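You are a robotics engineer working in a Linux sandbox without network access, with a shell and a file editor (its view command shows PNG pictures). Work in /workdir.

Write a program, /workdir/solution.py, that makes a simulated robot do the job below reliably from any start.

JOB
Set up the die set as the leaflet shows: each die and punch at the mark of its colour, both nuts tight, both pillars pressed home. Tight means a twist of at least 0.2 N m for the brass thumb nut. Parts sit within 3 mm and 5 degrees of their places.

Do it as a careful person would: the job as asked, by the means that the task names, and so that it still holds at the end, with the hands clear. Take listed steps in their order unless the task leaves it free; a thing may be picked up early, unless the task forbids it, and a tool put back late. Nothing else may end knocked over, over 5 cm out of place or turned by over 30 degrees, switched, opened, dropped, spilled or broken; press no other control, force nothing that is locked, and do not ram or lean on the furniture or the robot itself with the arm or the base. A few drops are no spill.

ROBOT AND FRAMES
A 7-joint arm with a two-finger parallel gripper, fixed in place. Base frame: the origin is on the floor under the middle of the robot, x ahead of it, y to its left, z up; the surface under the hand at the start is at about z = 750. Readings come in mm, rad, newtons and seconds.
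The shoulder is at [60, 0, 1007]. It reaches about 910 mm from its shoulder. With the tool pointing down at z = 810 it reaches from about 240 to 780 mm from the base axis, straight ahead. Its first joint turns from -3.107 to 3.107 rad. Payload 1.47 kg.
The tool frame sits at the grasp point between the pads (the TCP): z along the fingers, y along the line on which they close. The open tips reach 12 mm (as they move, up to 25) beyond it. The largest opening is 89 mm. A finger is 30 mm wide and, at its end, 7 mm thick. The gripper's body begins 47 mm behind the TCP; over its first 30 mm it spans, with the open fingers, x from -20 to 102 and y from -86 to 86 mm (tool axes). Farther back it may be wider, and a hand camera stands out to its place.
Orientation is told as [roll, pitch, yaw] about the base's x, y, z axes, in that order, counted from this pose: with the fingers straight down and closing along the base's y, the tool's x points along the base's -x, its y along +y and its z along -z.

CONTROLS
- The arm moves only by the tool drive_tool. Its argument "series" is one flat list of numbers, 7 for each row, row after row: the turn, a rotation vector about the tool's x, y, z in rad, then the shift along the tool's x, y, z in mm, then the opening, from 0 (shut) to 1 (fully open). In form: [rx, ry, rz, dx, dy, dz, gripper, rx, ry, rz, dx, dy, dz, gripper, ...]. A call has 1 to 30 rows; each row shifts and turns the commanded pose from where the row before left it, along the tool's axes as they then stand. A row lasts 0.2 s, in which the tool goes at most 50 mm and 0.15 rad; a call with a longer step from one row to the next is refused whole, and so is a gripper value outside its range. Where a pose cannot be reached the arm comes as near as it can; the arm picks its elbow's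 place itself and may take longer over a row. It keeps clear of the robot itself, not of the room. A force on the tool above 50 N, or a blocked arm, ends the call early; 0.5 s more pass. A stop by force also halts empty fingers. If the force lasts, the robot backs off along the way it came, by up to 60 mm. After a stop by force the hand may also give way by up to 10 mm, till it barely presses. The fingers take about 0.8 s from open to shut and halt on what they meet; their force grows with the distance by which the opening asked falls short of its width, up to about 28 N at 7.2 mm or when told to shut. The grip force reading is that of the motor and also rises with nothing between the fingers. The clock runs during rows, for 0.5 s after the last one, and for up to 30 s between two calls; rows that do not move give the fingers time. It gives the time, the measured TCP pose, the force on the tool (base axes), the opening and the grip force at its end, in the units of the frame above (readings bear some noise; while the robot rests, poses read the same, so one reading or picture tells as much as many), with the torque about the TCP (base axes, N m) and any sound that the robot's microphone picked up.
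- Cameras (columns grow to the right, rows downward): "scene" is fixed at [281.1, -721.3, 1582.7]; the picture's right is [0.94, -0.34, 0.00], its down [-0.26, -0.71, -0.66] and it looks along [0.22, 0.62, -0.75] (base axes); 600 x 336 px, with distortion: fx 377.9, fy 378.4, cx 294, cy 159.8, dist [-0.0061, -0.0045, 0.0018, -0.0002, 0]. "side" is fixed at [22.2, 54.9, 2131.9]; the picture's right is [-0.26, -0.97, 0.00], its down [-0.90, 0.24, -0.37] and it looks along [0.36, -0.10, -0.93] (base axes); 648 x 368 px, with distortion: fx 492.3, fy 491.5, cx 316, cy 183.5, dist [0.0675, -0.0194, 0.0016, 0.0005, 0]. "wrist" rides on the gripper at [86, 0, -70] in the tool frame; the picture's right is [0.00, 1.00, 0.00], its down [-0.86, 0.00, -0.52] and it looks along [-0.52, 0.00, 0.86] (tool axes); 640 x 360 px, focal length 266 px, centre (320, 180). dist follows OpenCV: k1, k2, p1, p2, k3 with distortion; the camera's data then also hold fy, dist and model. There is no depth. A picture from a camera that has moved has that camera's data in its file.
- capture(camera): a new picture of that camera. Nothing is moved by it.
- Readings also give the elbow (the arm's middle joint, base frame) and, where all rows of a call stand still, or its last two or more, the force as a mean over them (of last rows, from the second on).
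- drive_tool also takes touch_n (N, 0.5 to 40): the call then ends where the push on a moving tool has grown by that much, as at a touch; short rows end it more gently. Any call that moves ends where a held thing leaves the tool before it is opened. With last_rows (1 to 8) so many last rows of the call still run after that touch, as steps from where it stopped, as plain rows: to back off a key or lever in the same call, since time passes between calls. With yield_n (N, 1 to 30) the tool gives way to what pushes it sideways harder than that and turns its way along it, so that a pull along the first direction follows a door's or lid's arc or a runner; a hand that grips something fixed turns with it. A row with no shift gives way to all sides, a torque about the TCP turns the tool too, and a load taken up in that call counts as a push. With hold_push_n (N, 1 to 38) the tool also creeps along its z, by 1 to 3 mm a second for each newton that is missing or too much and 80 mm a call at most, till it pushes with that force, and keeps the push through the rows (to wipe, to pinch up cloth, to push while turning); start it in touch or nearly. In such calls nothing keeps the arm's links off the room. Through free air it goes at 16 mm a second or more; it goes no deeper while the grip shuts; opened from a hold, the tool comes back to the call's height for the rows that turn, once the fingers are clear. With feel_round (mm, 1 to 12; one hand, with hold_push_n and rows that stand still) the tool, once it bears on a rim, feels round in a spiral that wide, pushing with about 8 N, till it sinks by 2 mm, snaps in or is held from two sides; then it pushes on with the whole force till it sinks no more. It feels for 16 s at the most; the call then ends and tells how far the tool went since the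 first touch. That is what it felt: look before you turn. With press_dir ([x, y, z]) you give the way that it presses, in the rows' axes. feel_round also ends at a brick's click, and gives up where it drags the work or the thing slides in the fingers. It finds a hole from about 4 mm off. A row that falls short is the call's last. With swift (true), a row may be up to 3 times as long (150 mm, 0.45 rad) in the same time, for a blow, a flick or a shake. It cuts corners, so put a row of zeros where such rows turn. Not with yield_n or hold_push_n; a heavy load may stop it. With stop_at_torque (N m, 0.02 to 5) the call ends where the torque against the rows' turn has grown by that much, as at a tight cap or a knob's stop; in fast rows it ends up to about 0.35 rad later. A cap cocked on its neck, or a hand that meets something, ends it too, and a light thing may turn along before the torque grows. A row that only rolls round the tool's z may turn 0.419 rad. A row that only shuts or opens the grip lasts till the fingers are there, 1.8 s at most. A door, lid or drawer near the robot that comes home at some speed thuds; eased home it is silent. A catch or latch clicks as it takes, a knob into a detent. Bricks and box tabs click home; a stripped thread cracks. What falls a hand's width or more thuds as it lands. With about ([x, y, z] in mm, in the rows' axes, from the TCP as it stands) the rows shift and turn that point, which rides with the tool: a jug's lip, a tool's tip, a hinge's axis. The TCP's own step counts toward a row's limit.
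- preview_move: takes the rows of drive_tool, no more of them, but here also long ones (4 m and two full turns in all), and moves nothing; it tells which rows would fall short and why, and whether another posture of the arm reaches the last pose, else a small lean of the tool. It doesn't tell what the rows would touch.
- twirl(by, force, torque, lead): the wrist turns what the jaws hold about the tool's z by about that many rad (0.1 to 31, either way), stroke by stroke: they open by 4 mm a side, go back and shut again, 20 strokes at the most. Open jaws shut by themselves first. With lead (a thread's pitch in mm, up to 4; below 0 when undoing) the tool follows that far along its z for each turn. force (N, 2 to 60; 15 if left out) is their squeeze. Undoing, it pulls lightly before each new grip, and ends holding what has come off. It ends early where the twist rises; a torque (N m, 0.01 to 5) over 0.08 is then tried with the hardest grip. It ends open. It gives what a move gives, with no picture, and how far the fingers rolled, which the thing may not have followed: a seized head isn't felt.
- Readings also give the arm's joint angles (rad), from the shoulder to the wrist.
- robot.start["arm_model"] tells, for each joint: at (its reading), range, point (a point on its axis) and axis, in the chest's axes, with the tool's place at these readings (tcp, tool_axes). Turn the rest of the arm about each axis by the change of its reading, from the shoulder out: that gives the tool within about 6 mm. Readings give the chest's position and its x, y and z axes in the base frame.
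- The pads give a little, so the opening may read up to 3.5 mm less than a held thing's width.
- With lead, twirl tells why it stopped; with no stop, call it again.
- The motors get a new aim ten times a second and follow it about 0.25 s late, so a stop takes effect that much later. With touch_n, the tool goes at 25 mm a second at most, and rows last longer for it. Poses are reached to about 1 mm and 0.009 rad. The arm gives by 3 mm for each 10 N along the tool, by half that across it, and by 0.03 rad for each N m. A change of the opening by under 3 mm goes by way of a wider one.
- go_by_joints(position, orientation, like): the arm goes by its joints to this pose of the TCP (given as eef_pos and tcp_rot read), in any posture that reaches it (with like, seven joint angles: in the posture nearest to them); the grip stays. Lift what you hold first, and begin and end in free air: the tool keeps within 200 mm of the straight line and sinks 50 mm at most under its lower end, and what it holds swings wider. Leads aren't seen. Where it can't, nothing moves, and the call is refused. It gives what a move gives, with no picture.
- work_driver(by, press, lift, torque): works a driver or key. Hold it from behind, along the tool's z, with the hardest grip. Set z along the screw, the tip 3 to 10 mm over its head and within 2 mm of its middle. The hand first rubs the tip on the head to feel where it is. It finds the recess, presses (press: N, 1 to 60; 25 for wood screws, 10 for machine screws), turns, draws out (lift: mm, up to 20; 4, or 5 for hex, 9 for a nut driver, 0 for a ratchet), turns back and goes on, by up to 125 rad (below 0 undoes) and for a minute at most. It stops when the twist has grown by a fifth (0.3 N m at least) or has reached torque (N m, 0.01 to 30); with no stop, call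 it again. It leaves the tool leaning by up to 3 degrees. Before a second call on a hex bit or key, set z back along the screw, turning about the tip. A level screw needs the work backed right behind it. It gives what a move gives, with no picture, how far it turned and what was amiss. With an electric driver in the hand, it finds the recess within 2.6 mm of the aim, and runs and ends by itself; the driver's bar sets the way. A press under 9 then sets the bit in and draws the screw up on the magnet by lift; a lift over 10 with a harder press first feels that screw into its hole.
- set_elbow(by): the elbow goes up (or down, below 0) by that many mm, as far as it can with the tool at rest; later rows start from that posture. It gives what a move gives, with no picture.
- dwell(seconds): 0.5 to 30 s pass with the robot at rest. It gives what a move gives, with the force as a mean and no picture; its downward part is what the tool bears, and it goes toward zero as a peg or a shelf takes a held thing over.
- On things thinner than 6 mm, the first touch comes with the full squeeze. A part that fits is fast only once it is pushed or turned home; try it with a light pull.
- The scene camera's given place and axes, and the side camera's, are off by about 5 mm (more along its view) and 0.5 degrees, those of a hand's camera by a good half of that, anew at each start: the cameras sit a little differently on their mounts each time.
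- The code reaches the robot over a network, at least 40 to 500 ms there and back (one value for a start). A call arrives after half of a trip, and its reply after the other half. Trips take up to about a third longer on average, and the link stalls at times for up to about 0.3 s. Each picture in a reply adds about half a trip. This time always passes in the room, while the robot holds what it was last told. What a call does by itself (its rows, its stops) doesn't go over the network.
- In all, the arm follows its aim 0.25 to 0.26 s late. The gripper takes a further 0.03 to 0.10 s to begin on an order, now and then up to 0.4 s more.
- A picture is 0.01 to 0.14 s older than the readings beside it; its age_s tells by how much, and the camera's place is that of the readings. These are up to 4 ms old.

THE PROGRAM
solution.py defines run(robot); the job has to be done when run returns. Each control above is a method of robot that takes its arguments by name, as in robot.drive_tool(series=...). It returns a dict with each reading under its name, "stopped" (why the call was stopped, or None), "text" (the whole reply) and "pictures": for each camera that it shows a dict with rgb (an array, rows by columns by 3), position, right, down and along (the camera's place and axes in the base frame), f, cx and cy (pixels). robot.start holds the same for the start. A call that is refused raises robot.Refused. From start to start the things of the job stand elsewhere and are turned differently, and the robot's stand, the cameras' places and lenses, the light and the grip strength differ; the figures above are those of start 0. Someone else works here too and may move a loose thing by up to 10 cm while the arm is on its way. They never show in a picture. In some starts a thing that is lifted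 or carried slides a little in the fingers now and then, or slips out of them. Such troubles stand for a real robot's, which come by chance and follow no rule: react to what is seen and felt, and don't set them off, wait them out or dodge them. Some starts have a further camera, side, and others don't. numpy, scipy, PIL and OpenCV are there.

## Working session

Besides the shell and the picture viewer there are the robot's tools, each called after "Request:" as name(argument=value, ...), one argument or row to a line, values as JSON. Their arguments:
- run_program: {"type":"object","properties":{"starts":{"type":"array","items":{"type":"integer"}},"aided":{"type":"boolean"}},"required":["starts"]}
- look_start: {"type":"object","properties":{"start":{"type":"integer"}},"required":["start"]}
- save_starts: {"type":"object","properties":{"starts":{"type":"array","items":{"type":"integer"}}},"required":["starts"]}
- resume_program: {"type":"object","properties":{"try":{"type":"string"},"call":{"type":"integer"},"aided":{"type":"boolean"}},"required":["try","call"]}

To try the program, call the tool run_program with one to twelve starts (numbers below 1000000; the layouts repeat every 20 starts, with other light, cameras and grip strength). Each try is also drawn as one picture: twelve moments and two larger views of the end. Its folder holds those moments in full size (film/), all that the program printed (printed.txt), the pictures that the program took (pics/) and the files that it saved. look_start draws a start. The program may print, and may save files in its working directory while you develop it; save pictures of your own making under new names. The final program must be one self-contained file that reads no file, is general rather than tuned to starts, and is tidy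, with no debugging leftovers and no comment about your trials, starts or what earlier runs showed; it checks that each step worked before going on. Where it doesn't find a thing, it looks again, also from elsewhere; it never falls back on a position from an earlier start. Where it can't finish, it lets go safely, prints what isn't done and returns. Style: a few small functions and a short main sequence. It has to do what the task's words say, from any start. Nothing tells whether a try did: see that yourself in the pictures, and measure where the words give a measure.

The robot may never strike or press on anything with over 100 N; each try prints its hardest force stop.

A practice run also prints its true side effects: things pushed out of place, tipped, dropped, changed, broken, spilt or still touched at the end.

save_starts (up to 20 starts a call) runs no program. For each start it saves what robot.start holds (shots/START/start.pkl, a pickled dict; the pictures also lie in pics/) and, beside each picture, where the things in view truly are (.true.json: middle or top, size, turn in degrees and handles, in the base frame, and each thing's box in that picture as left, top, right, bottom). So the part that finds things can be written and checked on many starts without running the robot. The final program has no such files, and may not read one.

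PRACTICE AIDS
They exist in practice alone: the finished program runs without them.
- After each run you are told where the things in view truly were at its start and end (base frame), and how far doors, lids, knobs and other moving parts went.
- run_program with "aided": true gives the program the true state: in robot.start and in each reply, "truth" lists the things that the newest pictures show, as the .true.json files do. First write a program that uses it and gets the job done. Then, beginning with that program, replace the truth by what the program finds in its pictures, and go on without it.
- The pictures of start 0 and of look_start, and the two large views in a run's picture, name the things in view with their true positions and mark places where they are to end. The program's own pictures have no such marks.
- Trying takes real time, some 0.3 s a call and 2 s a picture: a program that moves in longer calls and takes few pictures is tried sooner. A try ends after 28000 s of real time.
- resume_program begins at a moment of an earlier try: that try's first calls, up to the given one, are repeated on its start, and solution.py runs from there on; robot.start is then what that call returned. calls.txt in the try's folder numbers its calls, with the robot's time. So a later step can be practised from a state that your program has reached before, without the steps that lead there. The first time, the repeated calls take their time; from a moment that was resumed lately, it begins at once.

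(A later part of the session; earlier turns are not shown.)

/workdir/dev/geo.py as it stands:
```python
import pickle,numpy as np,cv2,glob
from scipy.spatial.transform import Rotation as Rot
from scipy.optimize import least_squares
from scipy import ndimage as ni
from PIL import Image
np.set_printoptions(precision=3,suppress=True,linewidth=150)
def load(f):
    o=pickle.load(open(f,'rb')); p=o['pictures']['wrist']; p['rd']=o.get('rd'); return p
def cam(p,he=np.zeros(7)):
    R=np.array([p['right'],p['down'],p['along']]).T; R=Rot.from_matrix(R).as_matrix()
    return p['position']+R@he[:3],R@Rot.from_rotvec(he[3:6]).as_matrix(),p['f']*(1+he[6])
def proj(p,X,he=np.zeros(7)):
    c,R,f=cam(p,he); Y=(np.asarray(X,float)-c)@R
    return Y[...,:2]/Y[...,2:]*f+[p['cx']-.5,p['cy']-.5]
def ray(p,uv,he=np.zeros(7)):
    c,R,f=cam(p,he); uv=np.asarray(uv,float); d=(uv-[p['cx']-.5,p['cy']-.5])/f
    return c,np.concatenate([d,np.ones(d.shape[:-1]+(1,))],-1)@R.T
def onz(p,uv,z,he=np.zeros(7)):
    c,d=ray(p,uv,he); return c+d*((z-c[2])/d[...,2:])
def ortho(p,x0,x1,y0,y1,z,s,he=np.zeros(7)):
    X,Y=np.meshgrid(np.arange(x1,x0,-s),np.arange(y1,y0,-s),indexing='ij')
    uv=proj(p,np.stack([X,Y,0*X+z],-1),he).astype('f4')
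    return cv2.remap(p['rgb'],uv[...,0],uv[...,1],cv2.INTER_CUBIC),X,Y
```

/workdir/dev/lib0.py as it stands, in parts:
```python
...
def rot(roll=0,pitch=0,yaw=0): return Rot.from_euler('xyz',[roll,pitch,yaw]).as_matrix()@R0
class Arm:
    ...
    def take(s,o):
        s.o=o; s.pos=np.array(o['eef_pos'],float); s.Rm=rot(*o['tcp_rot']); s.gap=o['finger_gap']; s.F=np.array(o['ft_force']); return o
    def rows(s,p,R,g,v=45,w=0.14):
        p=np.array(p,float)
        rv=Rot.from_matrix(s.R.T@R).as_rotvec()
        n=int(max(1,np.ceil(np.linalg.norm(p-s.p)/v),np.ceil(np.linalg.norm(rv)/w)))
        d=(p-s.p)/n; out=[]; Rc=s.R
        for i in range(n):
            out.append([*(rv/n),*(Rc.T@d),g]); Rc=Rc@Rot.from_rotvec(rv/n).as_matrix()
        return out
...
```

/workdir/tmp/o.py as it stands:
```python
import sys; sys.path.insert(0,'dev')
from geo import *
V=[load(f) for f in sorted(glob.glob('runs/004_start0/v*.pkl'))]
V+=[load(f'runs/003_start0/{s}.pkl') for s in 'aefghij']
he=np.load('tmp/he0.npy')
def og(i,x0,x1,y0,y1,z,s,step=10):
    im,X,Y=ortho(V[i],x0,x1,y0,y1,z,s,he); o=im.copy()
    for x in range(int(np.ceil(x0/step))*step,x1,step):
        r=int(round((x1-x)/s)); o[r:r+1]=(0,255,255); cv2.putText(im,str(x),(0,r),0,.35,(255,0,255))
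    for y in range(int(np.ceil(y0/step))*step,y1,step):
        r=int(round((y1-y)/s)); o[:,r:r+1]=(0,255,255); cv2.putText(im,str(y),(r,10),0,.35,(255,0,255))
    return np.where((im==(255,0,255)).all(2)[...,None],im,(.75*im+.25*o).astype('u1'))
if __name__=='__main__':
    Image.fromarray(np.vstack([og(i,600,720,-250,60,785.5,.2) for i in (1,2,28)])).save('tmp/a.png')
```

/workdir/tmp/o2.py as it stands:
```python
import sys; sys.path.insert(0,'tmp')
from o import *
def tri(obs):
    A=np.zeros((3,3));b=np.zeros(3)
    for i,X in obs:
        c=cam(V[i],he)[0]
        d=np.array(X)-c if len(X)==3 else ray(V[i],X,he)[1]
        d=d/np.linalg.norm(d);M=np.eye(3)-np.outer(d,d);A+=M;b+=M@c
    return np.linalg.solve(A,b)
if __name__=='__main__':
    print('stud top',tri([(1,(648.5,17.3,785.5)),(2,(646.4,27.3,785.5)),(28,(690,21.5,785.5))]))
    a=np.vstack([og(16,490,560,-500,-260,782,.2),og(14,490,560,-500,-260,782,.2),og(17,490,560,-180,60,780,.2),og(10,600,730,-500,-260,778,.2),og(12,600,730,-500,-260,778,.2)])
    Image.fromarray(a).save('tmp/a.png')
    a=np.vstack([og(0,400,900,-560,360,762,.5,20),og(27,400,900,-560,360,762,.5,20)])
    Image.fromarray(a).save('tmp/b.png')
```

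View /workdir/tmp/a.png

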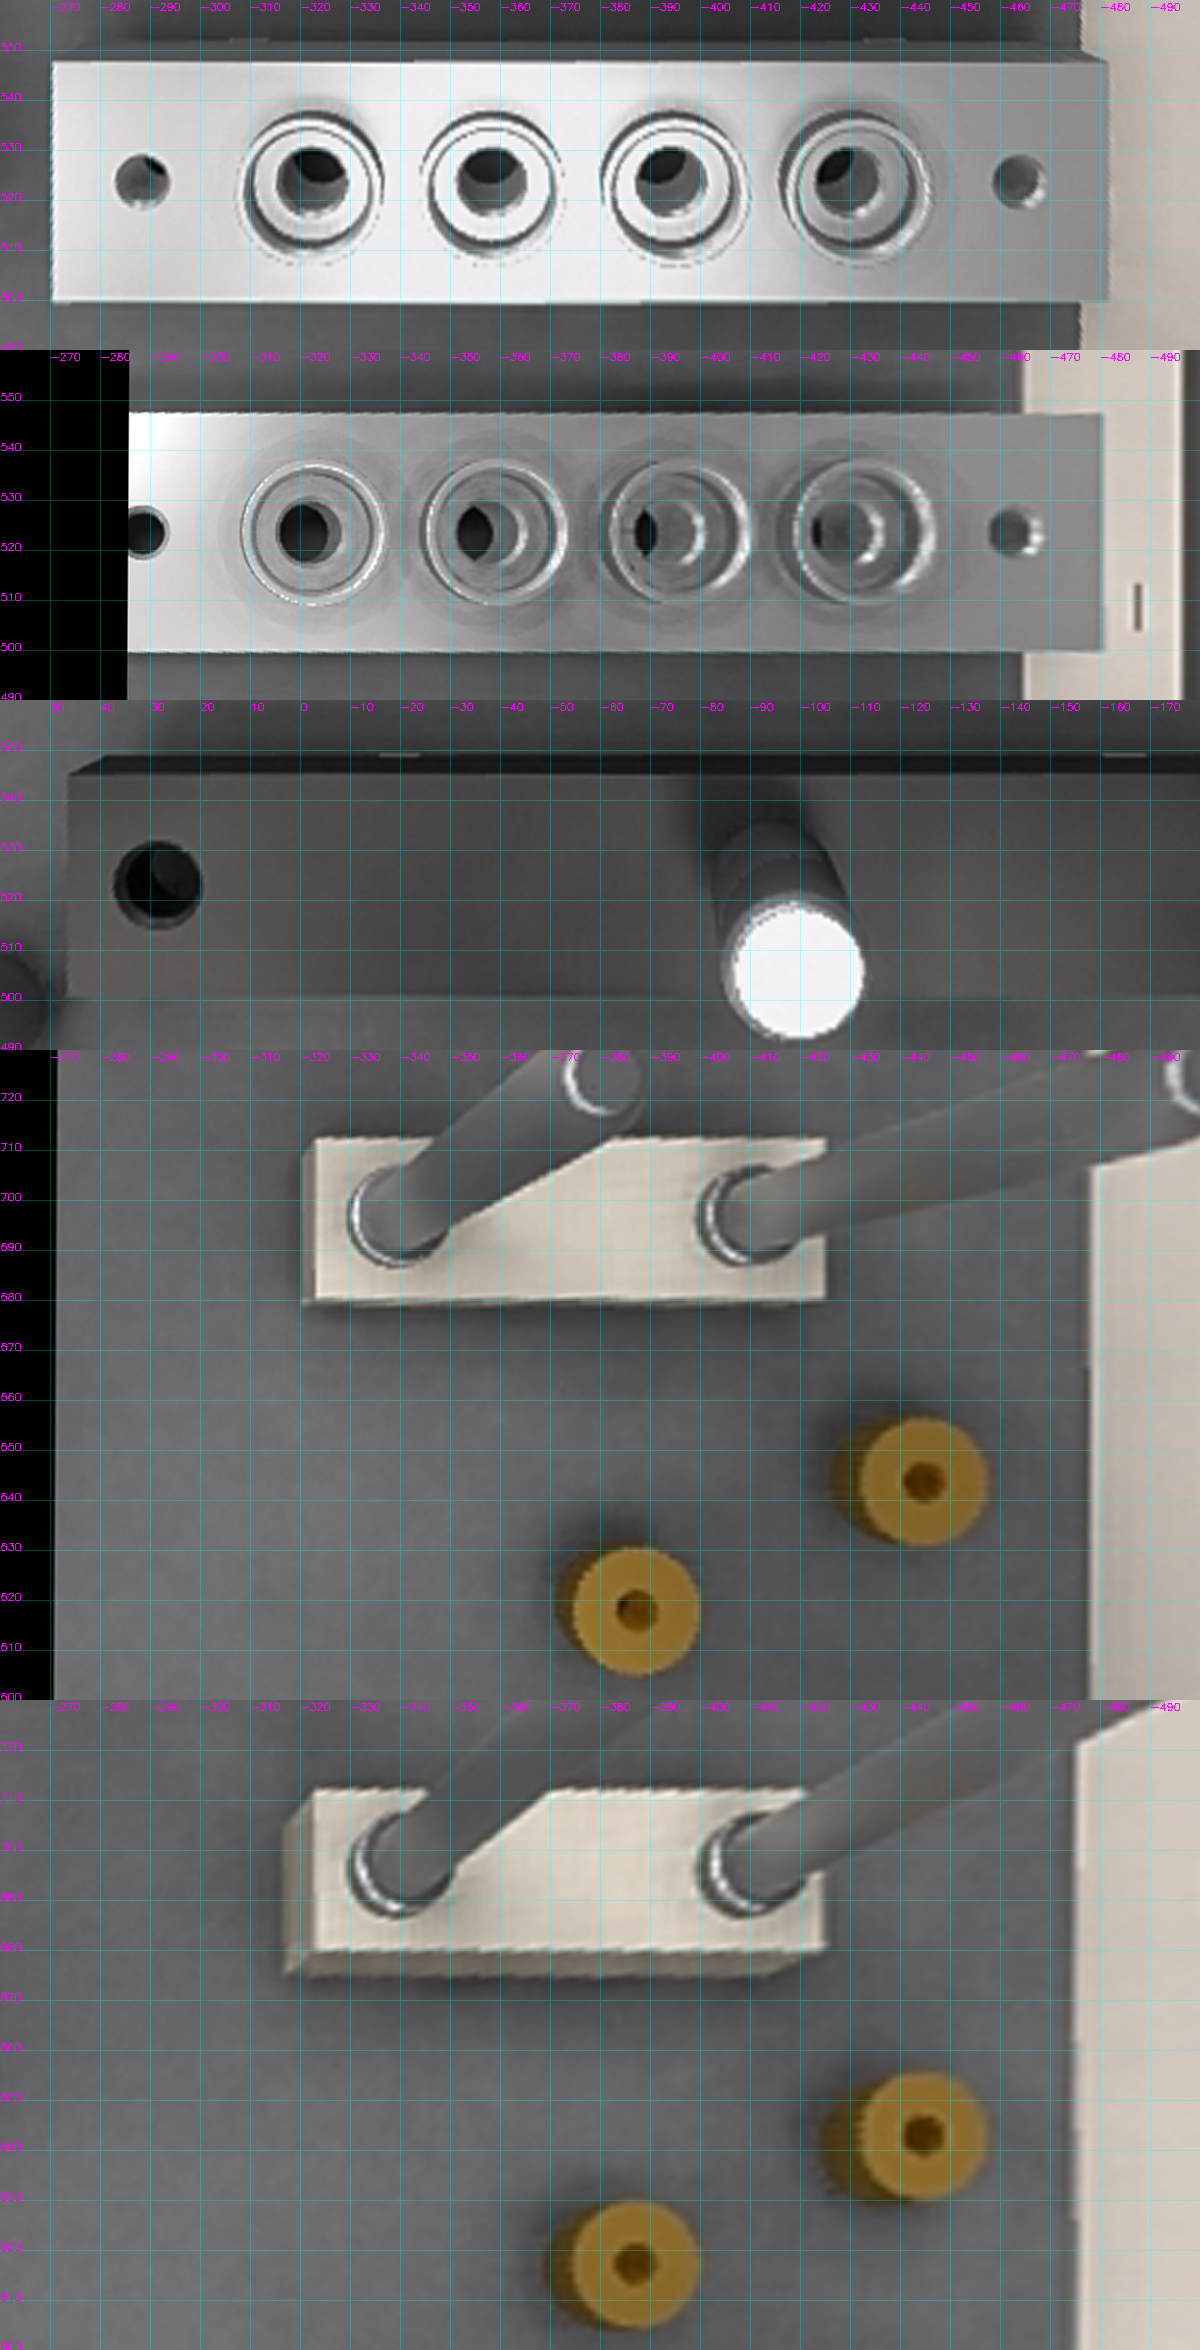

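View /workdir/tmp/b.png

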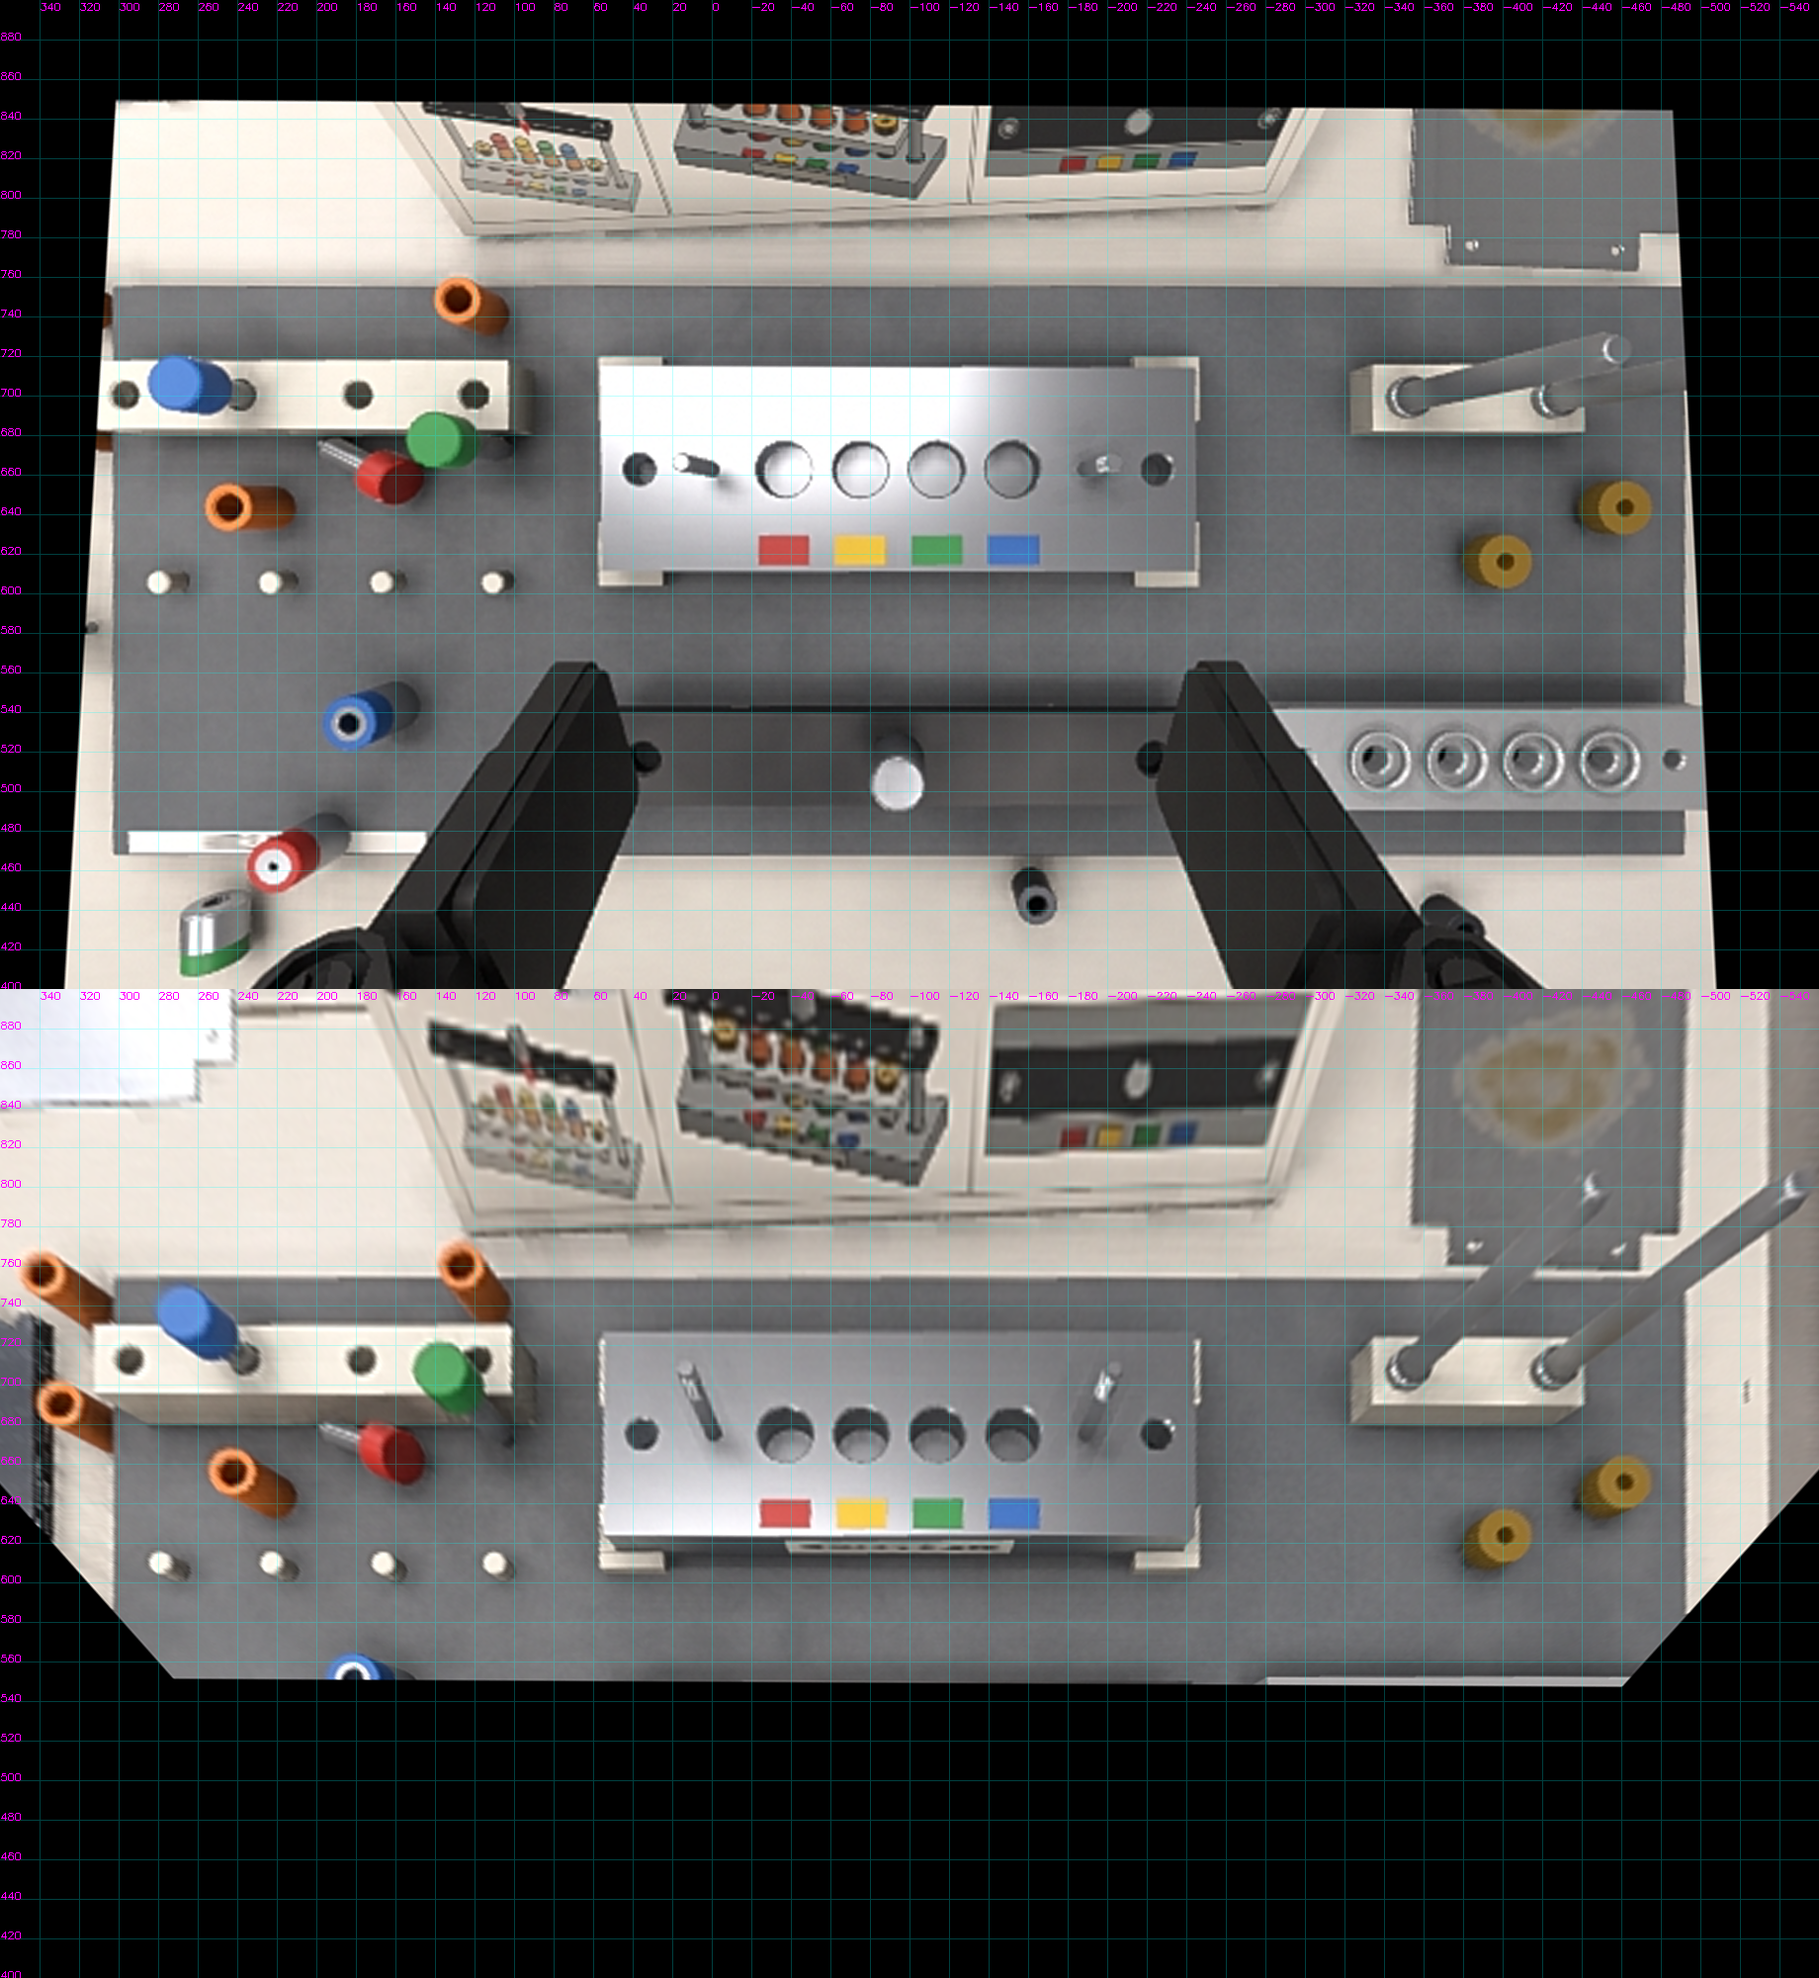

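```bash
cd /workdir; cat > tmp/o3.py <<'E'
import sys; sys.path.insert(0,'tmp')
from o2 import *
print('pillar1 top',tri([(0,(723.5,-458,762)),(27,(802,-447,762)),(10,(725,-381,778)),(12,(461,210))]))
print('pillar2 top',tri([(27,(802,-549,762)),(10,(380,243)),(9,(372,320))]))
print('nut',tri([(0,(616,-401,762)),(27,(624,-401,762)),(10,(618,-387.3,778)),(13,(339,210))]))
print('rack hole',tri([(0,(700.5,179,762)),(27,(712.5,177,762))]))
print('peg',tri([(0,(606,111.5,762)),(27,(610,110.5,762))]))
print('stand',tri([(0,(681,-334,762)),(27,(690,-334,762)),(10,(680.2,-323.2,778))]))
V.extend(load(f'runs/003_start0/{s}.pkl') for s in ['b','c0','c-95','c-190'])
f=lambda u,v:(639-u,359-v)
print('leaf TL',tri([(34,f(106,124)),(35,f(132,94))]),'TR',tri([(34,f(483,120)),(36,f(558,91)),(37,f(421,92))]))
print('leaf BL',tri([(0,(782,125,762)),(27,(777,124,762))]),'BR',tri([(0,(797,-285,762)),(27,(792,-284,762))]))
def crop(i,X,r=45,s=4):
    u,v=proj(V[i],X,he); c=cam(V[i],he); print(i,'mm/px',((X-c[0])@c[1])[2]/c[2]/s)
    return cv2.resize(cv2.getRectSubPix(V[i]['rgb'],(2*r,2*r),(u,v)),None,fx=s,fy=s,interpolation=cv2.INTER_CUBIC)
a=np.hstack([crop(11,np.array([618,-387,770]),30,6),crop(30,np.array([643,-444,770]),30,6),crop(32,np.array([581,328,776])),crop(33,np.array([666,170,771]),60,3)])
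L=[]
for s in range(20):
    p=pickle.load(open(f'shots/{s}/start.pkl','rb'))['pictures']['wrist']
    import json
    dy=[t for f in glob.glob(f'shots/{s}/pics/*.true.json') for t in json.load(open(f))['things'] if t['name']=='guide plate'][0]['centre'][1]+377
    im=ortho(p,540,860,-560+dy,480+dy,750,2.89)[0][:110,:360].copy(); im[int(80/2.89)]=(255,0,0); im[:,int(135/2.89)]=(255,0,0); L.append(im)
b=np.vstack([np.hstack(L[i:i+4]) for i in range(0,20,4)])
Image.fromarray(np.vstack([a,b])).save('tmp/a.png')
E
python3 tmp/o3.py
```

```text
pillar1 top [ 696.526 -339.102  871.591]
pillar2 top [ 697.325 -409.857  870.88 ]
nut [ 617.434 -388.174  776.135]
rack hole [696.327 159.814 785.065]
peg [606.799 106.351 769.814]
stand [ 679.72  -323.204  777.671]
leaf TL [ 937.989  137.81  1014.322] TR [ 928.754 -266.245 1018.052]
leaf BL [785.835 130.545 752.448] BR [ 801.34  -289.816  752.304]
11 mm/px 0.13692950383511088
30 mm/px 0.13404841516108848
32 mm/px 0.17523782666102417
33 mm/px 0.19924130380906047
```

View /workdir/tmp/a.png

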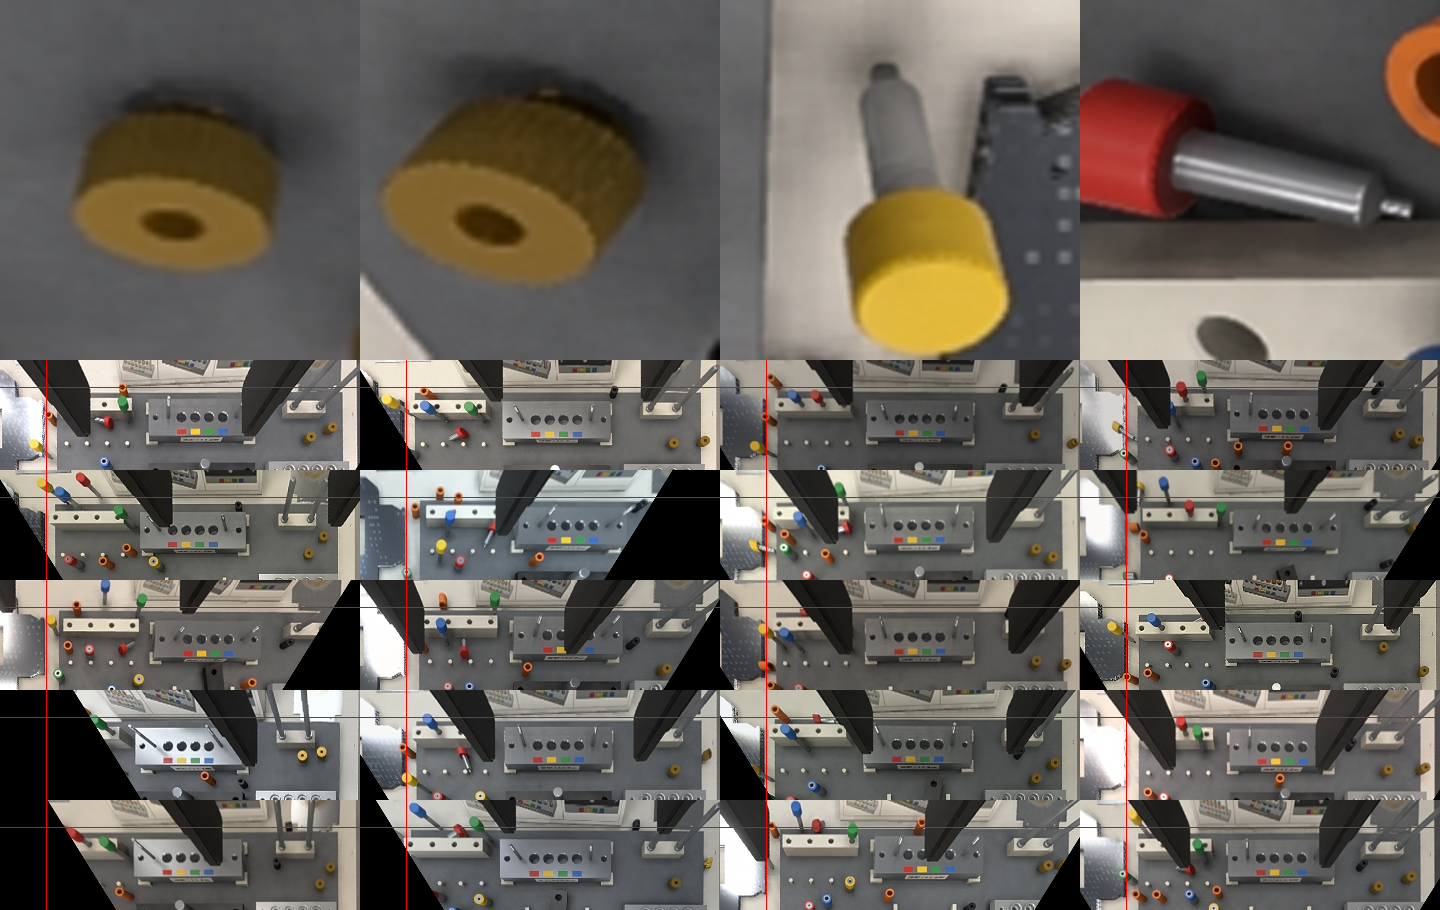

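```bash
cd /workdir
cat dev/lib0.py > solution.py; cat >> solution.py <<'E'
np.set_printoptions(precision=2,suppress=True,linewidth=200)
def run(robot):
    a=Arm(robot)
    pi=np.pi
    o=a.take(robot.go_by_joints(position=[480,0,1050],orientation=[0,0,pi],like=[0,0,0,1.6,0,1.6,0]))
    def rep(tag,p,R):
        print(tag,a.pos-p,Rot.from_matrix(a.Rm@R.T).as_rotvec()*1000,a.F,a.o['t'],a.o['tcp_rot'])
    def rel(p,R,**k):
        a.p,a.R=a.pos.copy(),a.Rm.copy()
        a.take(robot.drive_tool(series=[float(x) for r in a.rows(p,R,.4,**k) for x in r]))
    for p,yaw in (([662,-40,860],90),([500,200,880],140),([662,-150,860],270),([662,-150,850],270),([662,-150,840],270)):
        R=rot(0,0,np.radians(yaw)); p=np.array(p,float)
        rel(p,R); rep('move',p,R)
        for i in range(3):
            a.take(robot.dwell(seconds=.5)); rep(' dwell',p,R)
        for i in range(3):
            rel(p,R); rep(' corr',p,R)
        a.take(robot.dwell(seconds=.5)); rep(' dwell',p,R)
        c=robot.capture(camera='wrist')['pictures']['wrist']; print(a.Rm.T@(c['position']-a.pos),1000*a.Rm.T@c['right'],1000*a.Rm.T@c['along'])
E
```

```text
(no output)
```

Request:
run_program(
  starts=[0,3],
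)

```text
start 0: the program ran to its end; ended at 53 s after 46 calls; force stops 0; side effects: none; picture: runs/005_start0/film.png
truly, at the start (base frame, mm): red die middle [478.0, 194.0, 777.0], turned 62.0 degrees; stripper sleeve middle [748.0, 326.0, 762.0], turned -49.0 degrees; red punch middle [666.0, 170.0, 771.0], turned -23.0 degrees; yellow die middle [488.0, 75.0, 777.0], turned -6.0 degrees; stripper sleeve middle [742.0, 113.0, 774.0], turned 130.0 degrees; yellow punch middle [581.0, 328.0, 776.0], turned -116.0 degrees; green die middle [430.0, 251.0, 762.0], turned 90.0 degrees; stripper sleeve middle [644.0, 221.0, 774.0], turned -15.0 degrees; green punch middle [673.0, 104.0, 788.0], turned 75.0 degrees; blue die middle [544.0, 159.0, 777.0], turned -168.0 degrees; stripper sleeve middle [684.0, 317.0, 762.0], turned 65.0 degrees; blue punch middle [697.0, 215.0, 788.0], turned -90.0 degrees; guide plate middle [524.0, -377.0, 778.0], turned -90.0 degrees; spacer ring middle [432.0, -378.0, 759.0], turned 30.0 degrees; spacer ring middle [446.0, -164.0, 759.0], turned -55.0 degrees; striker plate middle [524.0, -95.0, 791.0], turned -90.0 degrees
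truly, at the end (base frame, mm): red die middle [478.0, 194.0, 777.0], turned 62.0 degrees; stripper sleeve middle [748.0, 326.0, 762.0], turned -49.0 degrees; red punch middle [666.0, 170.0, 771.0], turned -23.0 degrees; yellow die middle [488.0, 75.0, 777.0], turned -6.0 degrees; stripper sleeve middle [742.0, 113.0, 774.0], turned 130.0 degrees; yellow punch middle [581.0, 328.0, 776.0], turned -116.0 degrees; green die middle [430.0, 251.0, 762.0], turned 90.0 degrees; stripper sleeve middle [644.0, 221.0, 774.0], turned -15.0 degrees; green punch middle [673.0, 104.0, 788.0], turned 75.0 degrees; blue die middle [544.0, 159.0, 777.0], turned -168.0 degrees; stripper sleeve middle [684.0, 317.0, 762.0], turned 65.0 degrees; blue punch middle [697.0, 215.0, 788.0], turned -90.0 degrees; guide plate middle [524.0, -377.0, 778.0], turned -90.0 degrees; spacer ring middle [432.0, -378.0, 759.0], turned 30.0 degrees; spacer ring middle [446.0, -164.0, 759.0], turned -55.0 degrees; striker plate middle [524.0, -95.0, 791.0], turned -90.0 degrees
] 23.6 [-0.002, 0.002, 2.451]
 dwell [0.5 0.3 0.2] [ 0.26 -2.82  7.54] [ 0.1 -0.1 -0.1] 24.8 [-0.002, 0.002, 2.451]
[ 85.52  -0.12 -69.63] [  -1.55 1000.02   -0.1 ] [-517.86   -0.77  855.47]
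move [-2.4 -1.2  1.4] [-5.    0.01 -3.2 ] [-0.4  0.7 -0.5] 29.1 [0.0, -0.005, -1.574]
 dwell [-2.4 -2.1  1.2] [-7.01 -1.98 -5.2 ] [ 0.4 -0.2  0.4] 30.3 [0.002, -0.007, -1.576]
 dwell [-2.4 -2.1  1.3] [-7.01 -1.98 -5.2 ] [ 0.3  0.5 -0.1] 31.4 [0.002, -0.007, -1.576]
 dwell [-2.4 -2.1  1.2] [-7.01 -1.98 -5.2 ] [0.7 0.4 0.2] 32.6 [0.002, -0.007, -1.576]
 corr [-0.2  0.7 -0.1] [4.99 5.01 3.81] [ 0.6 -0.3  0.2] 33.4 [-0.005, 0.005, -1.567]
 corr [ 1.2 -1.   0.9] [ 1.99 -5.01 -5.21] [-0.3 -0.4  0.1] 34.3 [0.005, 0.002, -1.576]
 corr [0.3 0.2 0.3] [-7.   -2.01  3.8 ] [0.5 0.  0.6] 35.2 [0.002, -0.007, -1.567]
 dwell [ 0.1  0.3 -0.1] [-7.   -2.01  3.8 ] [ 0.1 -0.2 -0.2] 36.3 [0.002, -0.007, -1.567]
[ 86.92  -0.53 -69.51] [  -2.   1000.      1.31] [-516.72   -2.2   856.14]
move [-0.6  0.3  0.1] [ 5.01  3.99 -5.19] [-0.1  0.5  0.5] 37.4 [-0.004, 0.005, -1.576]
 dwell [-0.6  0.3  0.2] [ 3.01  3.99 -5.2 ] [-0.2  0.3 -0.1] 38.5 [-0.004, 0.003, -1.576]
 dwell [-0.6  0.3  0.2] [ 3.01  3.99 -5.2 ] [-0.3  0.1  0.3] 39.6 [-0.004, 0.003, -1.576]
 dwell [-0.6  0.3  0.2] [ 3.01  3.99 -5.2 ] [-0.1 -0.2 -0.1] 40.8 [-0.004, 0.003, -1.576]
 corr [-0.6  0.4 -1.1] [3.99 3.01 3.8 ] [-0.4 -0.1 -0.8] 41.6 [-0.003, 0.004, -1.567]
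 corr [ 0.2 -0.1  0.1] [-7.   -2.01  3.8 ] [-0.3 -0.3  0.2] 42.5 [0.002, -0.007, -1.567]
 corr [ 0.3 -0.5  0.2] [ 1.99 -5.01 -5.21] [ 0.4 -0.6  0. ] 43.3 [0.005, 0.002, -1.576]
 dwell [ 0.3 -0.5  0.2] [ 1.99 -5.01 -5.21] [ 0.1 -0.1  0.6] 44.5 [0.005, 0.002, -1.576]
[ 86.64  -0.3  -69.63] [  -1.99 1000.03    0.7 ] [-517.7    -1.49  855.57]
move [0.  0.3 0.7] [3.99 4.01 3.8 ] [0.  0.8 0.1] 45.5 [-0.004, 0.004, -1.567]
 dwell [-0.1  0.5  0.5] [3.99 4.01 3.8 ] [-1.1 -0.1  0.2] 46.6 [-0.004, 0.004, -1.567]
 dwell [-0.1  0.5  0.5] [3.99 4.01 3.8 ] [0.  0.4 0.5] 47.8 [-0.004, 0.004, -1.567]
 dwell [-0.1  0.5  0.5] [3.99 4.01 3.8 ] [-0.2  0.1 -0.3] 48.9 [-0.004, 0.004, -1.567]
 corr [-0.1 -0.2 -0.1] [-3.   0.  -1.2] [-1.1 -0.5  0.1] 49.9 [0.0, -0.003, -1.572]
 corr [ 0.  -0.2 -0.1] [-3.   0.  -1.2] [ 0.8 -0.2  0.4] 50.8 [0.0, -0.003, -1.572]
 corr [ 0.4  0.8 -0.1] [-3.   0.  -1.2] [ 0.2 -0.2 -0.3] 51.7 [0.0, -0.003, -1.572]
 dwell [ 0.3  0.7 -0.2] [-3.   0.  -1.2] [ 0.5  0.3 -0.5] 52.8 [0.0, -0.003, -1.572]
[ 86.79  -0.2  -69.66] [  -2.69 1000.      1.21] [-516.94   -2.37  856.05]

start 3: the program ran to its end; ended at 56 s after 46 calls; force stops 0; side effects: none; picture: runs/005_start3/film.png
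truly, at the start (base frame, mm): red die middle [563.0, 199.0, 777.0], turned 52.0 degrees; stripper sleeve middle [581.0, -107.0, 774.0], turned 89.0 degrees; red punch middle [697.0, 160.0, 788.0], turned -90.0 degrees; yellow die middle [472.0, 62.0, 777.0], turned 67.0 degrees; stripper sleeve middle [579.0, 24.0, 774.0], turned 71.0 degrees; yellow punch middle [628.0, 333.0, 764.0], turned 171.0 degrees; green die middle [562.0, 326.0, 765.0], turned 178.0 degrees; stripper sleeve middle [766.0, 324.0, 760.0], turned 150.0 degrees; green punch middle [723.0, 112.0, 788.0], turned -121.0 degrees; blue die middle [534.0, 134.0, 777.0], turned -113.0 degrees; stripper sleeve middle [535.0, 83.0, 774.0], turned -86.0 degrees; blue punch middle [652.0, 189.0, 788.0], turned 89.0 degrees; guide plate middle [524.0, -377.0, 778.0], turned -90.0 degrees; spacer ring middle [751.0, -355.0, 771.0], turned 65.0 degrees; spacer ring middle [476.0, -45.0, 771.0], turned 5.0 degrees; striker plate middle [524.0, -95.0, 791.0], turned -90.0 degrees
truly, at the end (base frame, mm): red die middle [563.0, 199.0, 777.0], turned 52.0 degrees; stripper sleeve middle [581.0, -107.0, 774.0], turned 89.0 degrees; red punch middle [697.0, 160.0, 788.0], turned -90.0 degrees; yellow die middle [472.0, 62.0, 777.0], turned 67.0 degrees; stripper sleeve middle [579.0, 24.0, 774.0], turned 71.0 degrees; yellow punch middle [628.0, 333.0, 764.0], turned 171.0 degrees; green die middle [562.0, 326.0, 765.0], turned 178.0 degrees; stripper sleeve middle [766.0, 324.0, 760.0], turned 150.0 degrees; green punch middle [723.0, 112.0, 788.0], turned -121.0 degrees; blue die middle [534.0, 134.0, 777.0], turned -113.0 degrees; stripper sleeve middle [535.0, 83.0, 774.0], turned -86.0 degrees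; blue punch middle [652.0, 189.0, 788.0], turned 89.0 degrees; guide plate middle [524.0, -377.0, 778.0], turned -90.0 degrees; spacer ring middle [751.0, -355.0, 771.0], turned 65.0 degrees; spacer ring middle [476.0, -45.0, 771.0], turned 5.0 degrees; striker plate middle [524.0, -95.0, 791.0], turned -90.0 degrees
orr [-0.7  0.4 -1.3] [-4.5  -5.37  1.54] [ 0.2  0.3 -0.1] 23.8 [0.0, 0.007, 2.445]
 dwell [-0.9  0.5 -1.3] [-4.5  -5.37  1.54] [-0.5 -0.1 -0.4] 25.1 [0.0, 0.007, 2.445]
[ 86.56   0.49 -69.4 ] [ -1.08 999.95   0.99] [-515.66   -1.44  856.81]
move [-0.1 -1.8 -0.4] [ 2.   2.  -0.2] [0.7 0.6 0.2] 29.6 [-0.002, 0.002, -1.571]
 dwell [-0.3 -1.9 -0.5] [ 0.   1.  -3.2] [-0.3 -0.4  0.2] 30.9 [-0.001, 0.0, -1.574]
 dwell [-0.3 -1.9 -0.6] [ 0.   1.  -3.2] [ 0.6  0.4 -0.2] 32.2 [-0.001, 0.0, -1.574]
 dwell [-0.3 -1.9 -0.5] [ 0.   1.  -3.2] [-1.2  0.   0.6] 33.4 [-0.001, 0.0, -1.574]
 corr [-0.2  0.5 -0.6] [ 0.   0.  -2.2] [-0.2  0.   0.4] 34.4 [0.0, 0.0, -1.573]
 corr [-0.1  0.6 -0.5] [-1.   2.   4.8] [-0.3  0.  -0.5] 35.3 [-0.002, -0.001, -1.566]
 corr [-0.1 -0.1  0.7] [ 5.   -2.    1.79] [ 0.9  0.1 -0.2] 36.4 [0.002, 0.005, -1.569]
 dwell [ 0.6 -0.3  0.7] [ 5.   -2.    1.79] [ 0.6 -0.2 -0.2] 37.6 [0.002, 0.005, -1.569]
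[ 85.65  -0.01 -69.67] [  -1.17 1000.01   -2.41] [-517.39    1.47  855.73]
move [-0.7  0.1 -0.2] [-3.  -0.   1.8] [ 0.3 -0.8 -0.2] 38.9 [0.0, -0.003, -1.569]
 dwell [-0.8  0.1 -0.2] [-2.  -0.   1.8] [-0.8  0.1 -0.7] 40.2 [0.0, -0.002, -1.569]
 dwell [-0.8  0.1 -0.3] [-2.  -0.   1.8] [ 0.6 -0.5  0.3] 41.4 [0.0, -0.002, -1.569]
 dwell [-0.8  0.1 -0.2] [-2.  -0.   1.8] [-1.  -0.2  0.2] 42.7 [0.0, -0.002, -1.569]
 corr [0.3 0.4 0.1] [-2.  -0.   1.8] [-0.2  0.4  0. ] 43.6 [0.0, -0.002, -1.569]
 corr [ 0.  -0.7 -0.1] [ 4.98 -5.02 -7.22] [-0.2  0.5  0.4] 44.6 [0.005, 0.005, -1.578]
 corr [-0.5  0.4 -0.4] [-3.  -0.   1.8] [ 0.1 -0.8 -0.4] 45.5 [0.0, -0.003, -1.569]
 dwell [-0.3  0.3 -0.2] [-2.  -0.   1.8] [-0.5 -0.1  0.1] 46.8 [0.0, -0.002, -1.569]
[ 85.96  -0.25 -69.57] [  -0.9 1000.    -1.6] [-517.89    0.87  855.44]
move [ 0.6  0.3 -0.1] [2.  5.  1.8] [ 0.2  0.  -0.6] 48.1 [-0.005, 0.002, -1.569]
 dwell [ 0.5  0.4 -0.2] [2.  5.  1.8] [-0.4 -0.4  0.1] 49.4 [-0.005, 0.002, -1.569]
 dwell [ 0.5  0.4 -0.2] [2.  5.  1.8] [-0.7 -0.5  0.6] 50.6 [-0.005, 0.002, -1.569]
 dwell [ 0.5  0.4 -0.2] [2.  5.  1.8] [ 0.  -0.1  0.4] 51.8 [-0.005, 0.002, -1.569]
 corr [-1.2  0.1 -0.5] [-4.  -2.   1.8] [ 0.6 -0.3  1. ] 52.8 [0.002, -0.004, -1.569]
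 corr [ 0.4 -0.8  0.4] [ 2.02  4.99 -6.2 ] [ 0.1  0.5 -0.2] 53.8 [-0.005, 0.002, -1.577]
 corr [-0.2  0.8  0.3] [-3.  -2.   1.8] [-0.4  0.3 -0.4] 54.7 [0.002, -0.003, -1.569]
 dwell [0.1 0.6 0.5] [-3.  -2.   1.8] [-0.5 -0.2  0.2] 56.0 [0.002, -0.003, -1.569]
[ 85.69  -0.51 -69.36] [  -0.91 1000.01   -2.3 ] [-517.64    1.45  855.66]
```

```bash
cd /workdir; cat > tmp/c.py <<'E'
import sys; sys.path.insert(0,'dev')
from geo import *
V=[load(f) for f in sorted(glob.glob('runs/004_start0/v*.pkl'))]
R0=np.diag([-1.,1,-1])
a=np.arctan2(.517,.856);Mt=np.array([[0,-np.cos(a),-np.sin(a)],[1,0,0],[0,-np.sin(a),np.cos(a)]])
for p in V[:22]:
    c,R,f=cam(p); Rt=R@Mt.T
    print(c-Rt@[86,0,-70],p['rd']['eef_pos'],Rot.from_matrix(Rt@R0).as_euler('xyz')*1000,p['rd']['tcp_rot'],np.degrees(p['rd']['joint angles'][:4]).round(2))
E
python3 tmp/c.py
```

```text
[600.008 -94.426 999.672] [600.4, -95.6, 999.8] [  -3.079  499.222 3140.209] [-0.004, 0.499, -3.142] [ -2.58  -3.21  -8.42 125.99]
[650.274 -94.605 899.147] [650.6, -95.0, 899.2] [   -1.777   299.424 -3141.107] [-0.002, 0.3, -3.14] [ -2.58  17.99  -7.68 111.38]
[619.747 -94.445 879.619] [619.9, -95.1, 879.8] [   -0.119     2.101 -3139.801] [0.0, 0.003, -3.138] [ -1.6   23.61  -9.28 100.9 ]
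[649.635 -28.809 880.212] [649.9, -29.0, 880.5] [  -1.179   -1.305 1569.021] [-0.002, 0.0, 1.571] [ 14.78  29.22 -21.43  94.08]
[ 649.113 -169.128  879.289] [649.2, -169.8, 879.9] [  -1.485   -1.03  1569.528] [-0.002, -0.002, 1.571] [  1.6   34.21 -22.98  86.92]
[649.242 -95.229 879.811] [649.8, -95.7, 880.3] [  4.376   2.207 524.723] [0.003, 0.002, 0.525] [ 16.67  33.4  -32.77  91.1 ]
[600.077 -94.204 950.239] [600.2, -95.0, 950.7] [  -0.191    0.706 2617.871] [0.0, 0.002, 2.62] [  4.58  16.27 -16.5   99.81]
[649.482 -19.194 880.093] [650.2, -20.1, 880.4] [    0.059     0.086 -1571.058] [0.002, 0.0, -1.569] [-4.98 27.67  3.72 94.19]
[ 649.888 -158.569  879.862] [650.4, -159.8, 880.1] [    0.129     0.446 -1572.208] [0.0, 0.0, -1.571] [-14.09  31.91  -1.32  87.61]
[ 648.685 -248.984  949.481] [649.0, -250.1, 949.7] [   -0.286     0.223 -1571.896] [0.0, 0.0, -1.571] [-21.43  35.58  -2.52  70.07]
[ 657.432 -365.353  932.743] [657.8, -366.5, 933.4] [   -0.845     0.668 -1572.065] [0.0, 0.0, -1.571] [-31.11  65.32  -2.01  21.2 ]
[ 687.716 -305.278  863.111] [688.1, -306.1, 863.8] [    1.045  -497.348 -1574.071] [0.002, -0.498, -1.574] [ -8.82  46.01 -15.01  74.31]
[ 595.862 -305.148  953.006] [596.3, -306.0, 953.2] [    4.892    -3.545 -1572.894] [0.005, -0.004, -1.571] [-26.81  29.68  -3.9   79.01]
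[ 606.647 -375.125  832.032] [607.1, -376.3, 832.7] [   -3.834    -0.364 -1572.947] [-0.002, 0.0, -1.571] [-32.09  46.7   -3.72  70.87]
[ 520.582 -374.85   842.563] [521.2, -375.7, 843.1] [   -3.411    -0.724 -1572.879] [-0.002, -0.002, -1.571] [-33.8   31.4   -6.42  95.  ]
[ 521.772 -352.715  952.912] [521.9, -353.3, 953.1] [   2.172    1.029 3141.165] [0.002, 0.002, -3.142] [-20.4   23.32 -20.91  90.3 ]
[ 520.834 -352.517  863.458] [520.7, -353.5, 863.2] [    1.512     0.489 -3141.463] [0.002, 0.0, -3.14] [-21.08  28.42 -19.31  97.98]
[521.666 -71.291 882.919] [521.6, -71.8, 883.3] [    1.985     0.943 -3140.989] [0.002, 0.002, -3.14] [  2.12   5.5  -11.   125.08]
[521.158 -71.21  882.965] [521.5, -71.6, 883.4] [   1.96     1.569 1570.852] [0.002, 0.002, 1.572] [  6.02   5.67 -15.01 125.02]
[497.66  126.462 953.331] [498.0, 126.4, 953.8] [   1.715    1.971 1572.195] [0.0, 0.002, 1.574] [ 18.28  -1.72  -2.18 121.12]
[397.103  25.409 852.088] [397.3, 25.1, 852.6] [   1.96     1.303 1571.493] [0.0, 0.002, 1.572] [ 15.58 -14.9  -11.57 152.92]
[397.166  25.377 852.15 ] [397.4, 25.2, 852.5] [   2.018    1.748 1571.874] [0.002, 0.002, 1.574] [ 15.58 -14.78 -11.57 152.92]
```

```bash
cd /workdir; cat dev/lib0.py > solution.py; cat >> solution.py <<'E'
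np.set_printoptions(precision=2,suppress=True,linewidth=200)
def run(robot):
    a=Arm(robot)
    pi=np.pi
    o=a.take(robot.go_by_joints(position=[480,0,1050],orientation=[0,0,pi],like=[0,0,0,1.6,0,1.6,0]))
    a.p=np.array([480,0,1050.]); a.R=rot(0,0,pi)
    out=[]
    def go(p,R,still=1):
        rows=a.rows(p,R,.4)+[[0]*6+[.4]]*still
        a.take(robot.drive_tool(series=[float(x) for r in rows for x in r])); a.p=np.array(p,float);a.R=R
        out.append(f"{a.p} {a.pos-a.p} {Rot.from_matrix(a.Rm@R.T).as_rotvec()*1000} {a.o['tcp_rot'][2]}")
    p=np.array([662,-40,860.]);R=rot(0,0,pi/2);go(p,R);go(p,R)
    for k in (0,1):
        for i in range(10): p=p+np.eye(3)[k]*.25; go(p,R)
    for i in range(8): p=p-[0,0,2.3]; go(p,R)
    for i in range(12): go(p,rot(0,0,pi/2+.002*i))
    open('o.txt','w').write('\n'.join(out))
E
```

```text
(no output)
```

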